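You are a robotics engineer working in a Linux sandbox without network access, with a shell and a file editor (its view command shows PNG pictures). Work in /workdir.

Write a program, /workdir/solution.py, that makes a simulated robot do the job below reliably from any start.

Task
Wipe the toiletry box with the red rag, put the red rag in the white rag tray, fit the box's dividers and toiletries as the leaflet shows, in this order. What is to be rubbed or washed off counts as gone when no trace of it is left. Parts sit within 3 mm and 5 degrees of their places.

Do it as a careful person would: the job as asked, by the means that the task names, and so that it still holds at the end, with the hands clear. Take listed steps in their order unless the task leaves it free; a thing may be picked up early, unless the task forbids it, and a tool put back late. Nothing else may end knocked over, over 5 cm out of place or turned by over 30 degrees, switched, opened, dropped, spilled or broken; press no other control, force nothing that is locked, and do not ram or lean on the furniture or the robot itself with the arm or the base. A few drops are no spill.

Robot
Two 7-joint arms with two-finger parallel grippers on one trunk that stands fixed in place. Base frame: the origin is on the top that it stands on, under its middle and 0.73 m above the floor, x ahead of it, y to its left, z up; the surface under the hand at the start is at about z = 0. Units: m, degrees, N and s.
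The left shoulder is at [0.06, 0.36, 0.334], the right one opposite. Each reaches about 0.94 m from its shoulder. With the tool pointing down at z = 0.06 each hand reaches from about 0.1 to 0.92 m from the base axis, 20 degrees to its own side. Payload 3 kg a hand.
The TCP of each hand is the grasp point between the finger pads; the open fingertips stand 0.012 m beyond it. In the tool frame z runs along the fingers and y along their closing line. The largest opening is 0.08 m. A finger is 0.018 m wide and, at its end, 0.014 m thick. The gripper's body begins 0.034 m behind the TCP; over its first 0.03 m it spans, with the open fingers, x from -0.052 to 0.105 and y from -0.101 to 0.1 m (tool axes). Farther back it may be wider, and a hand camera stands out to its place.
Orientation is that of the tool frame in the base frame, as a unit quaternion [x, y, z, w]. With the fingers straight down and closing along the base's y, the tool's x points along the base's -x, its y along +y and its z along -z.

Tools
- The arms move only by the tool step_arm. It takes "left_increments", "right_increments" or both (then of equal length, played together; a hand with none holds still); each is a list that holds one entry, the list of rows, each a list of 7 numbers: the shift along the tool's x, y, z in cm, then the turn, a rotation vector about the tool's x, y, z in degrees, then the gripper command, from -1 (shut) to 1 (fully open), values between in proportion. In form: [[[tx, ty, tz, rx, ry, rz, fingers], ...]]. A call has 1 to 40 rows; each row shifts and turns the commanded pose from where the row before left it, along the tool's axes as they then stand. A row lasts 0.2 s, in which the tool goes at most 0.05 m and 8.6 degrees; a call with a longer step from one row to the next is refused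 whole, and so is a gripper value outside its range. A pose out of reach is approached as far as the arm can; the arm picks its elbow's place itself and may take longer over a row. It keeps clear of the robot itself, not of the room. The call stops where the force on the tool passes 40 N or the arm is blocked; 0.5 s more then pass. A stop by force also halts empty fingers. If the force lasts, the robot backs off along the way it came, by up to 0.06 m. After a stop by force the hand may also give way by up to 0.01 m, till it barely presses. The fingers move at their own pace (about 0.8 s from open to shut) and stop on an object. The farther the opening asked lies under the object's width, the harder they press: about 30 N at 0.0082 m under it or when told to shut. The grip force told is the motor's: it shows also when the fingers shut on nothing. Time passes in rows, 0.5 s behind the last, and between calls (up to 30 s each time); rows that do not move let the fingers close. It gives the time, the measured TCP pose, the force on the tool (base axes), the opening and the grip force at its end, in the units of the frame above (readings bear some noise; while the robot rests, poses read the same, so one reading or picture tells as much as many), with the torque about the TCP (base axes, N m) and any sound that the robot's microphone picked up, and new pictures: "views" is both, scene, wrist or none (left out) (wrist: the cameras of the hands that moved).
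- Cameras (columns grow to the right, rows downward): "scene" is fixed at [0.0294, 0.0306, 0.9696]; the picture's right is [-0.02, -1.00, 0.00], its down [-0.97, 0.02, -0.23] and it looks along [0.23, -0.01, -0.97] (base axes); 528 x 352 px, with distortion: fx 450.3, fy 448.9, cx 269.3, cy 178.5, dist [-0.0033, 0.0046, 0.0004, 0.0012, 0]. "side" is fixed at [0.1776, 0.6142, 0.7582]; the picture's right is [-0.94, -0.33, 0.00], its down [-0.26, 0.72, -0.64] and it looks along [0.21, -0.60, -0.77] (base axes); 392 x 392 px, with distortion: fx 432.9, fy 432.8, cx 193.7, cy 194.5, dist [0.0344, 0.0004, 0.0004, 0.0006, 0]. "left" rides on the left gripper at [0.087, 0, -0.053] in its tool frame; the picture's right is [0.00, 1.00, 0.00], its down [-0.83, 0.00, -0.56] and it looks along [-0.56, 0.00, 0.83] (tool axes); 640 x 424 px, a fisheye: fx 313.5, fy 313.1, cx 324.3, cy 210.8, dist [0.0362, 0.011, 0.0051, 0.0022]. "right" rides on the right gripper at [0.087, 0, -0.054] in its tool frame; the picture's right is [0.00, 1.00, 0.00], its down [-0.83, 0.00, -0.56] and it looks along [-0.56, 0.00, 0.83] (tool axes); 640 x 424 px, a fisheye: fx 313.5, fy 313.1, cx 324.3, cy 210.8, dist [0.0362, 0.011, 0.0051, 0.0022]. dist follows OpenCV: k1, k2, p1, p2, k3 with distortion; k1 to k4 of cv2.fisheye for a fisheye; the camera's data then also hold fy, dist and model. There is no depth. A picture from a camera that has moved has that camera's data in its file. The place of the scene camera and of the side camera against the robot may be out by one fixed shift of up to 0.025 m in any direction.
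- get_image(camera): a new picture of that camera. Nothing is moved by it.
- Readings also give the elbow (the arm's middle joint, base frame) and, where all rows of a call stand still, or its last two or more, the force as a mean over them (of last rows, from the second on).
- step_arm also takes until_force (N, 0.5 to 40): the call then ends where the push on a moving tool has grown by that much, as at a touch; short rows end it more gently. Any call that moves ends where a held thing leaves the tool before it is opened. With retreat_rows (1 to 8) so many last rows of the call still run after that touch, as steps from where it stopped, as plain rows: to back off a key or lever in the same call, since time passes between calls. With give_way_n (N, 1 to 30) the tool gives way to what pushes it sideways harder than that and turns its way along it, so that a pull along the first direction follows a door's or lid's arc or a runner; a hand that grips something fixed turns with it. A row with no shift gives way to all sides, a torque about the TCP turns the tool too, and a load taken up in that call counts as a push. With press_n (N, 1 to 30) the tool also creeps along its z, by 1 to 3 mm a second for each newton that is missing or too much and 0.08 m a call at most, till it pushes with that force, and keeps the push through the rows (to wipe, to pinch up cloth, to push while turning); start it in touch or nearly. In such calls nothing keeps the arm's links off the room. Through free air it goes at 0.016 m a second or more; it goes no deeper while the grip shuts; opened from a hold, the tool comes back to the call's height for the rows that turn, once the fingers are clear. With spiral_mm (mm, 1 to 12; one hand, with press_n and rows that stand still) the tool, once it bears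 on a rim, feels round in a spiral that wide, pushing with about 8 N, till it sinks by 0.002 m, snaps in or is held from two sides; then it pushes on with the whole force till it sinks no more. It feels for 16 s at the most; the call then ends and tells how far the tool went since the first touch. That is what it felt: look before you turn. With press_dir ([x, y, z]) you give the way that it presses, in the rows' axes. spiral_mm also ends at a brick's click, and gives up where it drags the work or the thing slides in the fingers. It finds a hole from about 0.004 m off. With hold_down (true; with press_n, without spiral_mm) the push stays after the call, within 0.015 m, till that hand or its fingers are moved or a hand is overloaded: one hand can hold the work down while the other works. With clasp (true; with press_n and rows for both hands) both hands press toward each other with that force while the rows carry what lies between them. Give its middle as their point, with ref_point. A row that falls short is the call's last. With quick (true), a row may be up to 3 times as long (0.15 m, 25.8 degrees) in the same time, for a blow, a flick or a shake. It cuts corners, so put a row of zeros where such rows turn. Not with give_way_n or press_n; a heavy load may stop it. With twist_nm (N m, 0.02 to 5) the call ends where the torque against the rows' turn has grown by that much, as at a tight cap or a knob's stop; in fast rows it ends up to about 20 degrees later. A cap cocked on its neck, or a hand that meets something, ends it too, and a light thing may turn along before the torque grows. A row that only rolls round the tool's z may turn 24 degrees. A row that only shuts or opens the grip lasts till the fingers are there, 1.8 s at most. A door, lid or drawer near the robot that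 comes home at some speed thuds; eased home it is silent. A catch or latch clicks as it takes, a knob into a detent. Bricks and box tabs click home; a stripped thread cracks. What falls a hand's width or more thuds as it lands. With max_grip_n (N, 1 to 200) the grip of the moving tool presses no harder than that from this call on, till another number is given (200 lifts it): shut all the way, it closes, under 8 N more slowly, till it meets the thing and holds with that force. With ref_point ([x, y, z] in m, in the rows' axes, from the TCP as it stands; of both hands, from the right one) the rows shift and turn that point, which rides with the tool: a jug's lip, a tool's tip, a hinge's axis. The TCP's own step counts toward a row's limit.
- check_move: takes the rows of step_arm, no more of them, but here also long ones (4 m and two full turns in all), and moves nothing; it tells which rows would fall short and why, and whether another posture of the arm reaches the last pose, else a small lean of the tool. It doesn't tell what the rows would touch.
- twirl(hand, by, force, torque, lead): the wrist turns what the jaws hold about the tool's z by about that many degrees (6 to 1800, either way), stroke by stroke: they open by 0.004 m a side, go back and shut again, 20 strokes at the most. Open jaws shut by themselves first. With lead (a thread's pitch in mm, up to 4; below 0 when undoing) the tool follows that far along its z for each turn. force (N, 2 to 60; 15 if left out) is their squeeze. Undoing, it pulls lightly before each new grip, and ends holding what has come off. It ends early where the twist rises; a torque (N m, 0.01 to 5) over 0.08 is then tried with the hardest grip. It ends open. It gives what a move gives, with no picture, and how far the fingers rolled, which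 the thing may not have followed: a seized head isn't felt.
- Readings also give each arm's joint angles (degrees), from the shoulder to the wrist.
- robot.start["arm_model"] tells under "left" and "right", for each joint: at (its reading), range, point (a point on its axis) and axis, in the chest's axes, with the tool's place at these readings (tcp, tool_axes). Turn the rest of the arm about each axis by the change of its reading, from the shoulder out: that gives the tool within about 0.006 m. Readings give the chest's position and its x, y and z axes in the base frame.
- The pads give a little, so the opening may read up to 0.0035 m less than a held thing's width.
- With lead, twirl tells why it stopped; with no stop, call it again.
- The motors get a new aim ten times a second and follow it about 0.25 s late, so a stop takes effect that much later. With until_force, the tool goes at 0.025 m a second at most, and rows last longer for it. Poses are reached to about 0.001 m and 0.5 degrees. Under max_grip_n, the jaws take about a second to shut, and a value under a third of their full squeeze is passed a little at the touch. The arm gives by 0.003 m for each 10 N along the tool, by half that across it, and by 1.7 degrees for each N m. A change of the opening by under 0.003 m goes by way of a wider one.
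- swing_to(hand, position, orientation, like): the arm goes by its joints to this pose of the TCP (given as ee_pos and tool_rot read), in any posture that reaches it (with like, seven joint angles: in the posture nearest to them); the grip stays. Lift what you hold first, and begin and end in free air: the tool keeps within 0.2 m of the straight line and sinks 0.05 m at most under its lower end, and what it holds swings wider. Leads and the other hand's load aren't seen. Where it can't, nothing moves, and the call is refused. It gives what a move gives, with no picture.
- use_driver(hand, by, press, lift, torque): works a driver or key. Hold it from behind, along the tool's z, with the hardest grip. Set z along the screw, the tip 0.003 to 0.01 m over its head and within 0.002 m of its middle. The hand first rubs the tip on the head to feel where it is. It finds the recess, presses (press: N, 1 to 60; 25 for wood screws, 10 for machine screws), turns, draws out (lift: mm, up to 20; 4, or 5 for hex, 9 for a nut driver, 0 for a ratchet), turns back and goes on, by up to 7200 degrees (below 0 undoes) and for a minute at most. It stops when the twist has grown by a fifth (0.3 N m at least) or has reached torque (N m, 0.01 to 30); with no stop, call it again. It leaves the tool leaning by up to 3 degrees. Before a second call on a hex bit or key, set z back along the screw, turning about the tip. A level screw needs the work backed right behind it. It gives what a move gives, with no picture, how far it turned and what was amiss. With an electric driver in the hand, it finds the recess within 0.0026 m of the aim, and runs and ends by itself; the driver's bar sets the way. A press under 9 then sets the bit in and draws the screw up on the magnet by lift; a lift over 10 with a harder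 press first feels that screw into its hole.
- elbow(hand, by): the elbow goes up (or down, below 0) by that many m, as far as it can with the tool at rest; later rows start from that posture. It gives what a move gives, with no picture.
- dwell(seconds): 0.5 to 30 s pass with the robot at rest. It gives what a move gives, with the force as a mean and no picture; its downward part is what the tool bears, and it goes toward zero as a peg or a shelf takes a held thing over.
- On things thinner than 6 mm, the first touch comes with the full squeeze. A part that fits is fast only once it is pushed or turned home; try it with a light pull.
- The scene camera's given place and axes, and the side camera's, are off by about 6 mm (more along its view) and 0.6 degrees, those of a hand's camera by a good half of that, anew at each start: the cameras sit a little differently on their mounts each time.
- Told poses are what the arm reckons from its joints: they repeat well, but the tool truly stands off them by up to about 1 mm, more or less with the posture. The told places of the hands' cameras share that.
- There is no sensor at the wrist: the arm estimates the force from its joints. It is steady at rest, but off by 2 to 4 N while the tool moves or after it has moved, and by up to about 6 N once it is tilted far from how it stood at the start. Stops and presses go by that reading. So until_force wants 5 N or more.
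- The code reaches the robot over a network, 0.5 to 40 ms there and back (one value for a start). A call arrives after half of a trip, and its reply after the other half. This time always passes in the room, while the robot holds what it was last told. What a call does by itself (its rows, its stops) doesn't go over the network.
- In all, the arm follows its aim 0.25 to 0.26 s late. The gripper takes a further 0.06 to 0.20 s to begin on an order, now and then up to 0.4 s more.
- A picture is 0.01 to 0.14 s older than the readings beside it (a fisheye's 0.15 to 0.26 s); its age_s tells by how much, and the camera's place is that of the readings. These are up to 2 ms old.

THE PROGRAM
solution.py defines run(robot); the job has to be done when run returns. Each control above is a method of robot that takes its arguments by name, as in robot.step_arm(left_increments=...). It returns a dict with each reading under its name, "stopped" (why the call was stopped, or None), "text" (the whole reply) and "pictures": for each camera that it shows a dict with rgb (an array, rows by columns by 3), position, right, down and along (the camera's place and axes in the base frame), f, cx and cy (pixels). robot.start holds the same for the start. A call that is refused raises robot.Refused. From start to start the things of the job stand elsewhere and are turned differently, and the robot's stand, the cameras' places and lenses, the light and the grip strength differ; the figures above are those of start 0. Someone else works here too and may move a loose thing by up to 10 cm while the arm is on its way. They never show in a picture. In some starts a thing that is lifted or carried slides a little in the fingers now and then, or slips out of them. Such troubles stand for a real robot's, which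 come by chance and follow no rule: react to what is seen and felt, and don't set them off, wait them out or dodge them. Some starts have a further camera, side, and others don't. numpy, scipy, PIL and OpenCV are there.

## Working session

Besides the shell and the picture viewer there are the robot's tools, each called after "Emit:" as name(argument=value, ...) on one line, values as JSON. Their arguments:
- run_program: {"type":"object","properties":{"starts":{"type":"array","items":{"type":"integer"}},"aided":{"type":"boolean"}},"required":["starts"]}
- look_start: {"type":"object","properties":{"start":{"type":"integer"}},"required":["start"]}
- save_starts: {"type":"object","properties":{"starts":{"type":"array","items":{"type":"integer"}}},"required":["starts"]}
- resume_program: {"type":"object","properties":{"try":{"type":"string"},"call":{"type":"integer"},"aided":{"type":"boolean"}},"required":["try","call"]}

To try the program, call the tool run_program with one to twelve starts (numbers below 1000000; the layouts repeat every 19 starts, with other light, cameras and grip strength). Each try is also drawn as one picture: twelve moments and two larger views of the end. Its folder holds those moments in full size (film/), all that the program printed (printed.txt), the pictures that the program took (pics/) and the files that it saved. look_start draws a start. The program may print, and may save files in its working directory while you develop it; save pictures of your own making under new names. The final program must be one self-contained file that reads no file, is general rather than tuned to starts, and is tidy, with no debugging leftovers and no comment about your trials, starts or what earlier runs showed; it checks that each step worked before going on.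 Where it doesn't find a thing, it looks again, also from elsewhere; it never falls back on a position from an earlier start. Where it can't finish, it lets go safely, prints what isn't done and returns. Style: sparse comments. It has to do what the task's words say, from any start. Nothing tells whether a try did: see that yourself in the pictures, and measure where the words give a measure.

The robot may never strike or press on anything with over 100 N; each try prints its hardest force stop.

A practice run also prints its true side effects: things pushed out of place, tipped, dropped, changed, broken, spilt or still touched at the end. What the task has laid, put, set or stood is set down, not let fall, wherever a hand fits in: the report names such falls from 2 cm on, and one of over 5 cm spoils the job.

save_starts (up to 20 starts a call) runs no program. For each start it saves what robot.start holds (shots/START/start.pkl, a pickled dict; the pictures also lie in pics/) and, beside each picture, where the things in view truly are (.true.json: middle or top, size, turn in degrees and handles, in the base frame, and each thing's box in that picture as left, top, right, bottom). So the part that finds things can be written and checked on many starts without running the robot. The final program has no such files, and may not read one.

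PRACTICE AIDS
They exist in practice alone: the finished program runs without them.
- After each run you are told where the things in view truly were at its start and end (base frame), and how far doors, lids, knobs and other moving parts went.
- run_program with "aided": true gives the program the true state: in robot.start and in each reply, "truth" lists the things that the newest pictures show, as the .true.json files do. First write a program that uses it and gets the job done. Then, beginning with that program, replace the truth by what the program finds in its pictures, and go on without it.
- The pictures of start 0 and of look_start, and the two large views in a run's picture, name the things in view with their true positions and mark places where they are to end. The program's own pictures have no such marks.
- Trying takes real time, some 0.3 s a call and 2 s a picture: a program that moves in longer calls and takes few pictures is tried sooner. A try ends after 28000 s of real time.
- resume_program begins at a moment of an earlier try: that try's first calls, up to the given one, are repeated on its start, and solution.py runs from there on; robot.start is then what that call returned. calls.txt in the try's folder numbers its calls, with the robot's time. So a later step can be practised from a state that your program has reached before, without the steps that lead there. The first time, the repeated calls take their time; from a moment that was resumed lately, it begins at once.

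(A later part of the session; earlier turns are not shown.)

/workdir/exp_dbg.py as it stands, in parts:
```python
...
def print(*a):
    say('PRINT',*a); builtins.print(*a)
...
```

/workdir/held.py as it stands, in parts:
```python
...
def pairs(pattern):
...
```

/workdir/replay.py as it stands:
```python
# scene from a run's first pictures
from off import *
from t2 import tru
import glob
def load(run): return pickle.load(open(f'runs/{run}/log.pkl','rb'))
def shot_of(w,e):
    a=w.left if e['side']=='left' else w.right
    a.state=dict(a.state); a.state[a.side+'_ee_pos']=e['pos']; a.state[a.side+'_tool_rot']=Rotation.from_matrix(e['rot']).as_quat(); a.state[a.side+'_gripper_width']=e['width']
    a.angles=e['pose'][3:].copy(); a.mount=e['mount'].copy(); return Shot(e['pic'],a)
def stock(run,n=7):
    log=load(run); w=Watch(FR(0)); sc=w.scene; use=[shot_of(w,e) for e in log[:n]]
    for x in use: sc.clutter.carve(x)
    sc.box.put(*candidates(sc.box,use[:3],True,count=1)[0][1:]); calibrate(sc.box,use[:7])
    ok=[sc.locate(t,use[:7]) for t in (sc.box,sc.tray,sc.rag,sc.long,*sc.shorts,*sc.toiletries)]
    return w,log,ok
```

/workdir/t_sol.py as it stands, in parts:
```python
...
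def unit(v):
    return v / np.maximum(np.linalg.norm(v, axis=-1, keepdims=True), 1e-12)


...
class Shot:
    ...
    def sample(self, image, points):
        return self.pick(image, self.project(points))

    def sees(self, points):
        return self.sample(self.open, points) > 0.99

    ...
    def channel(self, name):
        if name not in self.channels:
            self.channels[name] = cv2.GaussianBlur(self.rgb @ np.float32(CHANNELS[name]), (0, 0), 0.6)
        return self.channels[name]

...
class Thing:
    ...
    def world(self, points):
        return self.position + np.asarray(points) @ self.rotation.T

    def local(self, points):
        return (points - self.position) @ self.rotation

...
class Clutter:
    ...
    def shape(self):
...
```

View /workdir/v/m.png

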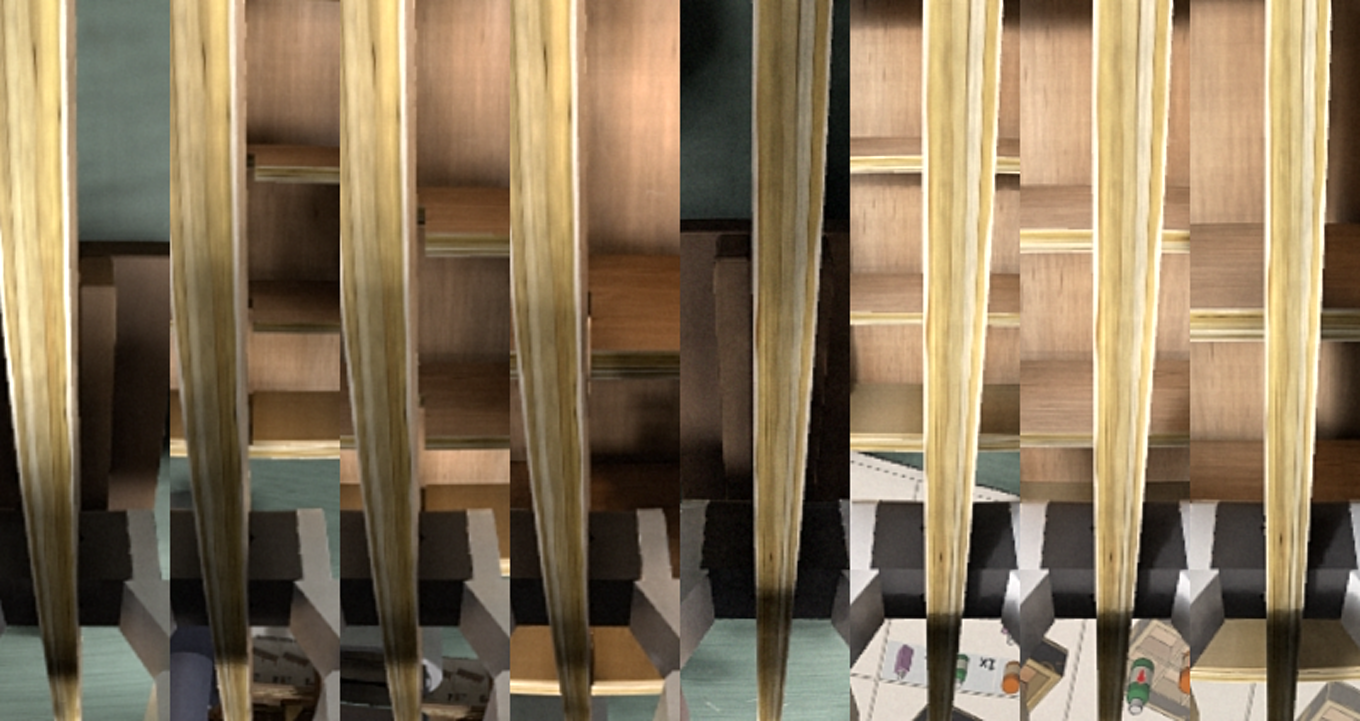

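```bash
cd /workdir; cat > t6.py <<'E'
from held import *
import sys
def stripes(shot):
    g=ndimage.gaussian_filter(np.log(shot.channel('any')+6),(1.2,0.8),order=(0,1))
    return np.float32(g/(np.sqrt(ndimage.gaussian_filter(g*g,(4,2.5)))+0.012))
def slide(part,a,b,half=0.0034):
    tcp=part.local(a.tcp); eye=part.local(a.origin); side=np.sign(eye[0]-tcp[0])
    ang=np.linspace(-0.3,1.15,110); x=eye[0]-side*np.tan(ang)*(eye[2]-part.HEIGHT)
    x=x[(abs(x)<part.reach+0.004)&(side*(x-tcp[0])>0.014)]
    pts=np.stack(np.meshgrid(x,np.linspace(-half,half,35),[part.HEIGHT]),-1).reshape(-1,3)
    pts=pts[a.sees(part.world(pts))]
    ref=a.sample(stripes(a),part.world(pts)); ref/=np.linalg.norm(ref); img=stripes(b)
    def score(dz,th):
        p=part.world((pts-tcp)@Rotation.from_euler('y',th*side,degrees=True).as_matrix().T+tcp-Z*dz*1e-3)
        v=a.sample(img,p); return ref@v/(np.linalg.norm(v)+1e-9)
    D=np.arange(-6,20.1,1.);T=np.arange(-12,12.1,1.)
    S=np.array([[score(d,t) for t in T] for d in D]); i,j=np.unravel_index(S.argmax(),S.shape)
    return D[i],T[j],S.max(),score(0,0)
if __name__=='__main__':
  neg=[]
  for run,i,part,a,b,d,tilt,e in pairs('runs/0[12][90]_*'):
    r=slide(part,a,b); pos=np.linalg.norm(d)>2 or tilt>2
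    if pos or abs(r[0])>1 or abs(r[1])>1: print(run,i,part.name[:3],'true',d.round(1),tilt,'est',np.round(r,2),'POS' if pos else '')
    if not pos: neg.append(r)
  neg=np.array(neg); print(len(neg),np.sort(neg[:,3])[:12].round(2),np.median(neg[:,3]))
E
time python3 t6.py
```

```text
019_start2 25 fir true [0.4 0.6 3.9] 0 est [3.   0.   0.68 0.51] POS
019_start2 26 fir true [-0.3 -0.3  3.6] 1 est [ 5.   -3.    0.73  0.55] POS
019_start2 27 fir true [-0.1  0.4  3.1] 0 est [2.   0.   0.71 0.62] POS
019_start2 28 fir true [-0.3  0.1  2.5] 0 est [-1.    3.    0.89  0.77] POS
019_start2 29 fir true [ 0.4 -0.3  2.1] 1 est [1.   1.   0.87 0.76] POS
019_start2 30 fir true [-0.   0.2  3. ] 1 est [1.   2.   0.84 0.61] POS
019_start2 31 fir true [ 0.1 -0.3  2.8] 0 est [ 7.   -4.    0.69  0.45] POS
019_start2 32 fir true [ 0.2 -0.2  2.4] 0 est [ 5.   -4.    0.71  0.64] POS
019_start2 33 fir true [ 0.3 -0.2  2. ] 1 est [ 5.   -3.    0.73  0.6 ] POS
019_start2 34 fir true [ 0.6 -0.1  1.7] 0 est [-2.    4.    0.9   0.82] 
019_start2 35 fir true [ 0.8 -0.3  1.2] 0 est [-1.    3.    0.87  0.81] 
019_start2 36 fir true [1.1 0.4 1.3] 1 est [-3.    3.    0.83  0.8 ] 
019_start2 37 fir true [ 1.4 -0.4  1.8] 0 est [ 2.   -1.    0.71  0.68] POS
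019_start2 43 sec true [ 0.6 -0.5 -0.3] 0 est [-3.    2.    0.51  0.48] 
019_start5 16 fir true [ 0.6  0.2 -0.3] 0 est [-6.    4.    0.47  0.45] 
019_start5 17 fir true [ 0.6  0.4 -0. ] 1 est [-3.    2.    0.55  0.54] 
019_start5 18 fir true [ 0.  -0.4 -0.2] 0 est [-2.    1.    0.57  0.57] 
019_start5 22 sec true [-1.6  0.1  8.1] 0 est [ 8.   -1.    0.84  0.45] POS
020_start19 22 sec true [ 0.5  0.  -0.3] 0 est [ 2.   -1.    0.53  0.52] 
020_start19 23 sec true [ 1.1  0.1 -0.4] 0 est [ 2.   -1.    0.63  0.62] 
020_start19 24 sec true [ 1.5 -0.  -0.4] 0 est [ 7.   -3.    0.63  0.52] 
020_start20 16 fir true [-0.3 -0.6 -0.3] 1 est [-4.    2.    0.48  0.42] 
020_start20 17 fir true [-0.5 -0.6  0.2] 0 est [-5.    2.    0.55  0.45] 
020_start20 18 fir true [-0.9 -0.2  0. ] 1 est [-3.    2.    0.56  0.52] 
020_start20 30 lon true [-0.   0.   0.1] 1 est [ 0.   -3.    0.84  0.72] 
020_start21 19 fir true [ 0.6  0.9 -0.3] 0 est [-2.    1.    0.65  0.63] 
020_start21 21 fir true [ 1.1  0.3 -0.2] 0 est [-2.    1.    0.64  0.56] 
020_start22 16 fir true [ 0.4 -0.1 -0.4] 0 est [ 1.   -2.    0.87  0.83] 
020_start22 17 fir true [ 0.2 -0.4 -0.6] 1 est [ 1.   -2.    0.85  0.81] 
020_start22 18 fir true [ 0.2 -0.3 -0.1] 0 est [ 1.   -4.    0.77  0.51] 
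020_start23 29 lon true [ 0.4 -0.8 -0.5] 0 est [ 2.   -3.    0.78  0.78] 
020_start24 18 fir true [-0.7 -0.5 -0.3] 1 est [ 3.   -2.    0.48  0.46] 
020_start24 22 sec true [-0.7 -0.4 -0. ] 0 est [-2.    1.    0.6   0.59] 
020_start24 23 sec true [-0.2 -0.6  0.1] 0 est [-2.    1.    0.62  0.62] 
020_start24 30 lon true [-1.2  0.7  0.1] 7 est [-1.    6.    0.81  0.28] POS
020_start24 34 lon true [-0.8 -0.7 -0.6] 0 est [2.   0.   0.73 0.59] 
020_start24 38 lon true [-0.   0.6 -0.2] 0 est [ 4.   -1.    0.63  0.46] 
020_start24 42 lon true [-0.4 -0.1 -0.2] 0 est [2.   0.   0.68 0.49] 
020_start24 46 lon true [-0.1 -0.4 -0.5] 0 est [ 4.   -1.    0.67  0.46] 
020_start24 50 lon true [ 0.6 -0.7 -0.2] 0 est [2.   0.   0.74 0.6 ] 
020_start25 16 fir true [-0.4 -0.4 -0. ] 0 est [-6.    5.    0.44  0.42] 
020_start25 17 fir true [ 0.2  0.2 -0.1] 0 est [ 2.   -2.    0.55  0.55] 
020_start25 18 fir true [0.  0.4 0.1] 0 est [ -1.   -12.     0.27   0.11] 
020_start25 22 sec true [-1.  -0.1  0. ] 0 est [-5.    4.    0.58  0.56] 
020_start25 23 sec true [-0.6 -0.6 -0.4] 0 est [ 3.   -3.    0.73  0.73] 
020_start25 24 sec true [-0.8  0.3  0.2] 0 est [ 7.   -5.    0.53  0.51] 
020_start25 29 lon true [-0.2  0.6 -0.3] 0 est [ 2.  -2.   0.9  0.9] 
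020_start26 34 lon true [-0.8  0.5 -0.4] 0 est [ 2.   -2.    0.83  0.81] 
020_start27 24 fir true [ 1.5 -0.1  0.2] 1 est [-2.   2.   0.7  0.7] 
020_start27 30 sec true [ 0.4  0.  -0.2] 0 est [ 2.   -2.    0.76  0.76] 
020_start27 31 sec true [ 0.3 -0.2 -0.3] 0 est [ 4.   -3.    0.79  0.77] 
020_start27 35 lon true [-0.5 -1.1  0.5] 0 est [ 3.   -2.    0.76  0.75] 
020_start27 36 lon true [-0.3 -0.2 -0.3] 0 est [ 4.   -3.    0.75  0.74] 
020_start27 37 lon true [-0.4 -1.1  0. ] 0 est [ 2.   -1.    0.85  0.84] 
020_start28 18 fir true [-0.3 -0.5 -0.4] 0 est [ 2.   -2.    0.63  0.63] 
020_start28 28 lon true [-0.3 -0.2 -0. ] 0 est [-3.    2.    0.49  0.47] 
020_start30 22 sec true [ 2.4 -0.6  0.6] 0 est [0.   0.   0.87 0.87] POS
020_start30 23 sec true [ 2.2  0.4 -0.1] 0 est [0.   0.   0.89 0.89] POS
020_start30 24 sec true [2.  0.1 0.4] 0 est [1.   0.   0.78 0.77] POS
020_start30 28 lon true [-2.   1.1 -0.1] 0 est [0.   0.   0.61 0.61] POS
020_start30 30 lon true [-2.1  1.   0.2] 1 est [-1.    0.    0.74  0.72] POS
111 [0.11 0.42 0.42 0.45 0.45 0.46 0.46 0.46 0.47 0.48 0.48 0.49] 0.7163335680961609
real	0m22.120s
user	0m22.014s
sys	0m0.214s
```

```bash
cd /workdir; cat > t7.py <<'E'
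from t6 import *
ims=[]
for name,i0 in (('020_start25',18),('020_start22',18),('020_start20',16),('019_start2',25)):
  for run,i,part,a,b,d,tilt,e in pairs('runs/'+name):
    if i==i0: ims+=[a.rgb[:,274:374],b.rgb[:,274:374]]
cv2.imwrite('v/m.png',np.uint8(np.clip(cv2.resize(np.hstack(ims)[:,:,::-1]*1.5,None,fx=1.6,fy=1.6,interpolation=cv2.INTER_CUBIC),0,255)))
E
python3 t7.py
```

```text
(no output)
```

View /workdir/v/m.png

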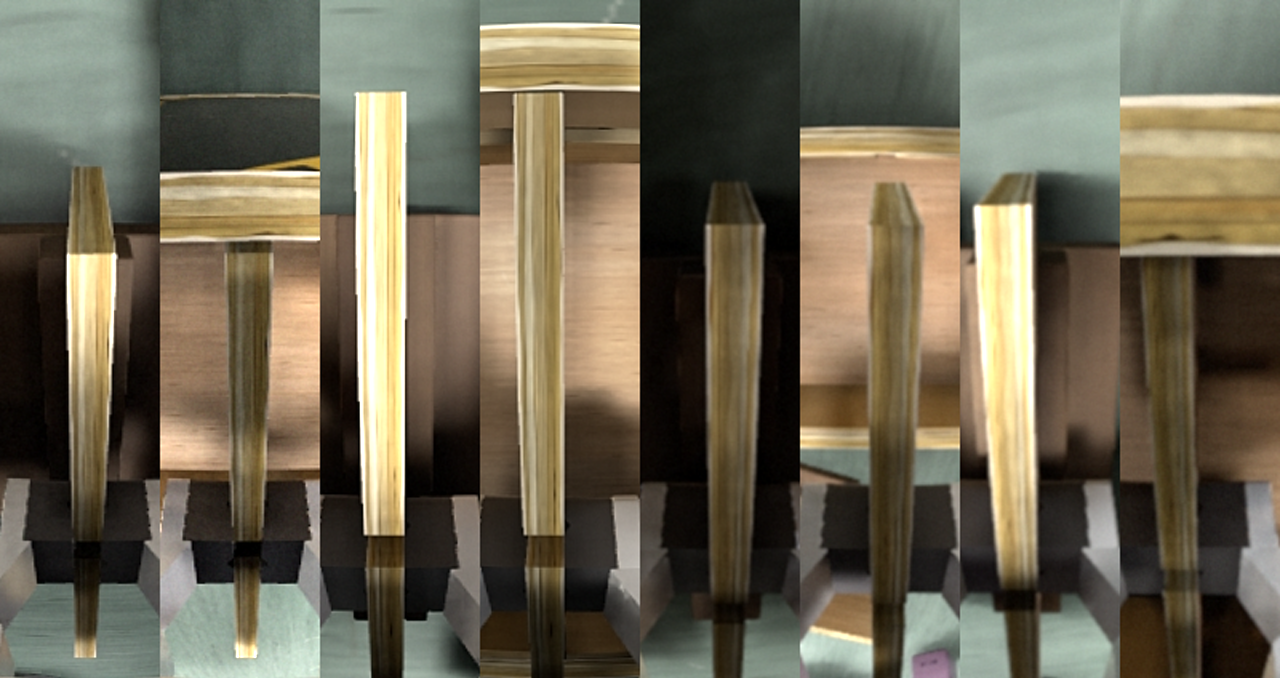

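```bash
cd /workdir; cat > t6.py <<'E'
from held import *
import sys
def grain(shot):
    light=np.log(shot.channel('any')+6); out=[]
    for sigma,order,window in (((1.5,0.8),(0,1),(4,2.5)),((1.2,2.5),(1,0),(12,3))):
        g=ndimage.gaussian_filter(light,sigma,order=order)
        out.append(g/(np.sqrt(ndimage.gaussian_filter(g*g,window))+0.012))
    return np.float32(np.dstack([out[0],abs(out[0]),abs(out[1])]))
def slide(part,a,b,W=(1,1,1)):
    tcp=part.local(a.tcp); eye=part.local(a.origin); side=np.sign(eye[0]-tcp[0])
    ang=np.linspace(-0.3,1.25,120); x=eye[0]-side*np.tan(ang)*(eye[2]-part.HEIGHT)
    x=x[(abs(x)<part.reach+0.003)]
    pts=np.stack(np.meshgrid(x,np.linspace(-.0036,.0036,25),[part.HEIGHT]),-1).reshape(-1,3)
    wt=np.stack([abs(pts[:,1])<.0022,side*(pts[:,0]-tcp[0])>0.014,abs(pts[:,1])<.0018],-1)*a.sample(np.pad(np.ones((418,634)),3),part.world(pts))[:,None]
    def norm(v):
        v=(v-(v*wt).sum(-2,keepdims=True)/wt.sum(0))*wt*W
        return unit(v.reshape(*v.shape[:-2],-1))
    ref=norm(a.sample(grain(a),part.world(pts))); img=grain(b)
    D=np.arange(-4,20.1,1.);T=np.arange(-12,12.1,1.)
    def score(th,yaw):
        p=(pts-tcp)@Rotation.from_euler('yz',[th*side,yaw],degrees=True).as_matrix().T+tcp-Z*D[:,None,None]*1e-3
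        return norm(a.sample(img,part.world(p)))@ref
    S=np.array([np.max([score(t,y) for y in (-.4,-.2,0,.2,.4)],0) for t in T]); j,i=np.unravel_index(S.argmax(),S.shape)
    still=(abs(D)[None]+abs(T)[:,None]*part.reach*17.5<3.2)
    return D[i],T[j],S.max(),S[still].max()
if __name__=='__main__':
  neg=[]
  for run,i,part,a,b,d,tilt,e in pairs('runs/0[12][90]_*'):
    if run=='020_start24' and i>30: continue
    r=slide(part,a,b); pos=abs(d[2])>2 or tilt>2
    if pos or r[2]-r[3]>.015: print(run,i,part.name[:3],'true',d.round(1),tilt,'est',np.round(r,2),'POS' if pos else '')
    if not pos: neg.append(r)
  neg=np.array(neg); print(len(neg),np.sort(neg[:,3])[:12].round(2),np.median(neg[:,3]))
E
time python3 t6.py
```

```text
019_start2 25 fir true [0.4 0.6 3.9] 0 est [4.   0.   0.63 0.58] POS
019_start2 26 fir true [-0.3 -0.3  3.6] 1 est [ 4.   -1.    0.64  0.62] POS
019_start2 27 fir true [-0.1  0.4  3.1] 0 est [3.   1.   0.64 0.6 ] POS
019_start2 28 fir true [-0.3  0.1  2.5] 0 est [3.   1.   0.82 0.78] POS
019_start2 29 fir true [ 0.4 -0.3  2.1] 1 est [3.   1.   0.81 0.78] POS
019_start2 30 fir true [-0.   0.2  3. ] 1 est [3.   1.   0.79 0.76] POS
019_start2 31 fir true [ 0.1 -0.3  2.8] 0 est [ 3.   -2.    0.63  0.62] POS
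019_start2 32 fir true [ 0.2 -0.2  2.4] 0 est [ 3.   -2.    0.63  0.62] POS
019_start5 22 sec true [-1.6  0.1  8.1] 0 est [8.   0.   0.71 0.43] POS
020_start24 30 lon true [-1.2  0.7  0.1] 7 est [0.   8.   0.78 0.55] POS
113 [0.5  0.53 0.54 0.55 0.56 0.56 0.56 0.56 0.58 0.59 0.59 0.59] 0.7149028343212769
real	1m44.543s
user	1m42.670s
sys	0m0.233s
```

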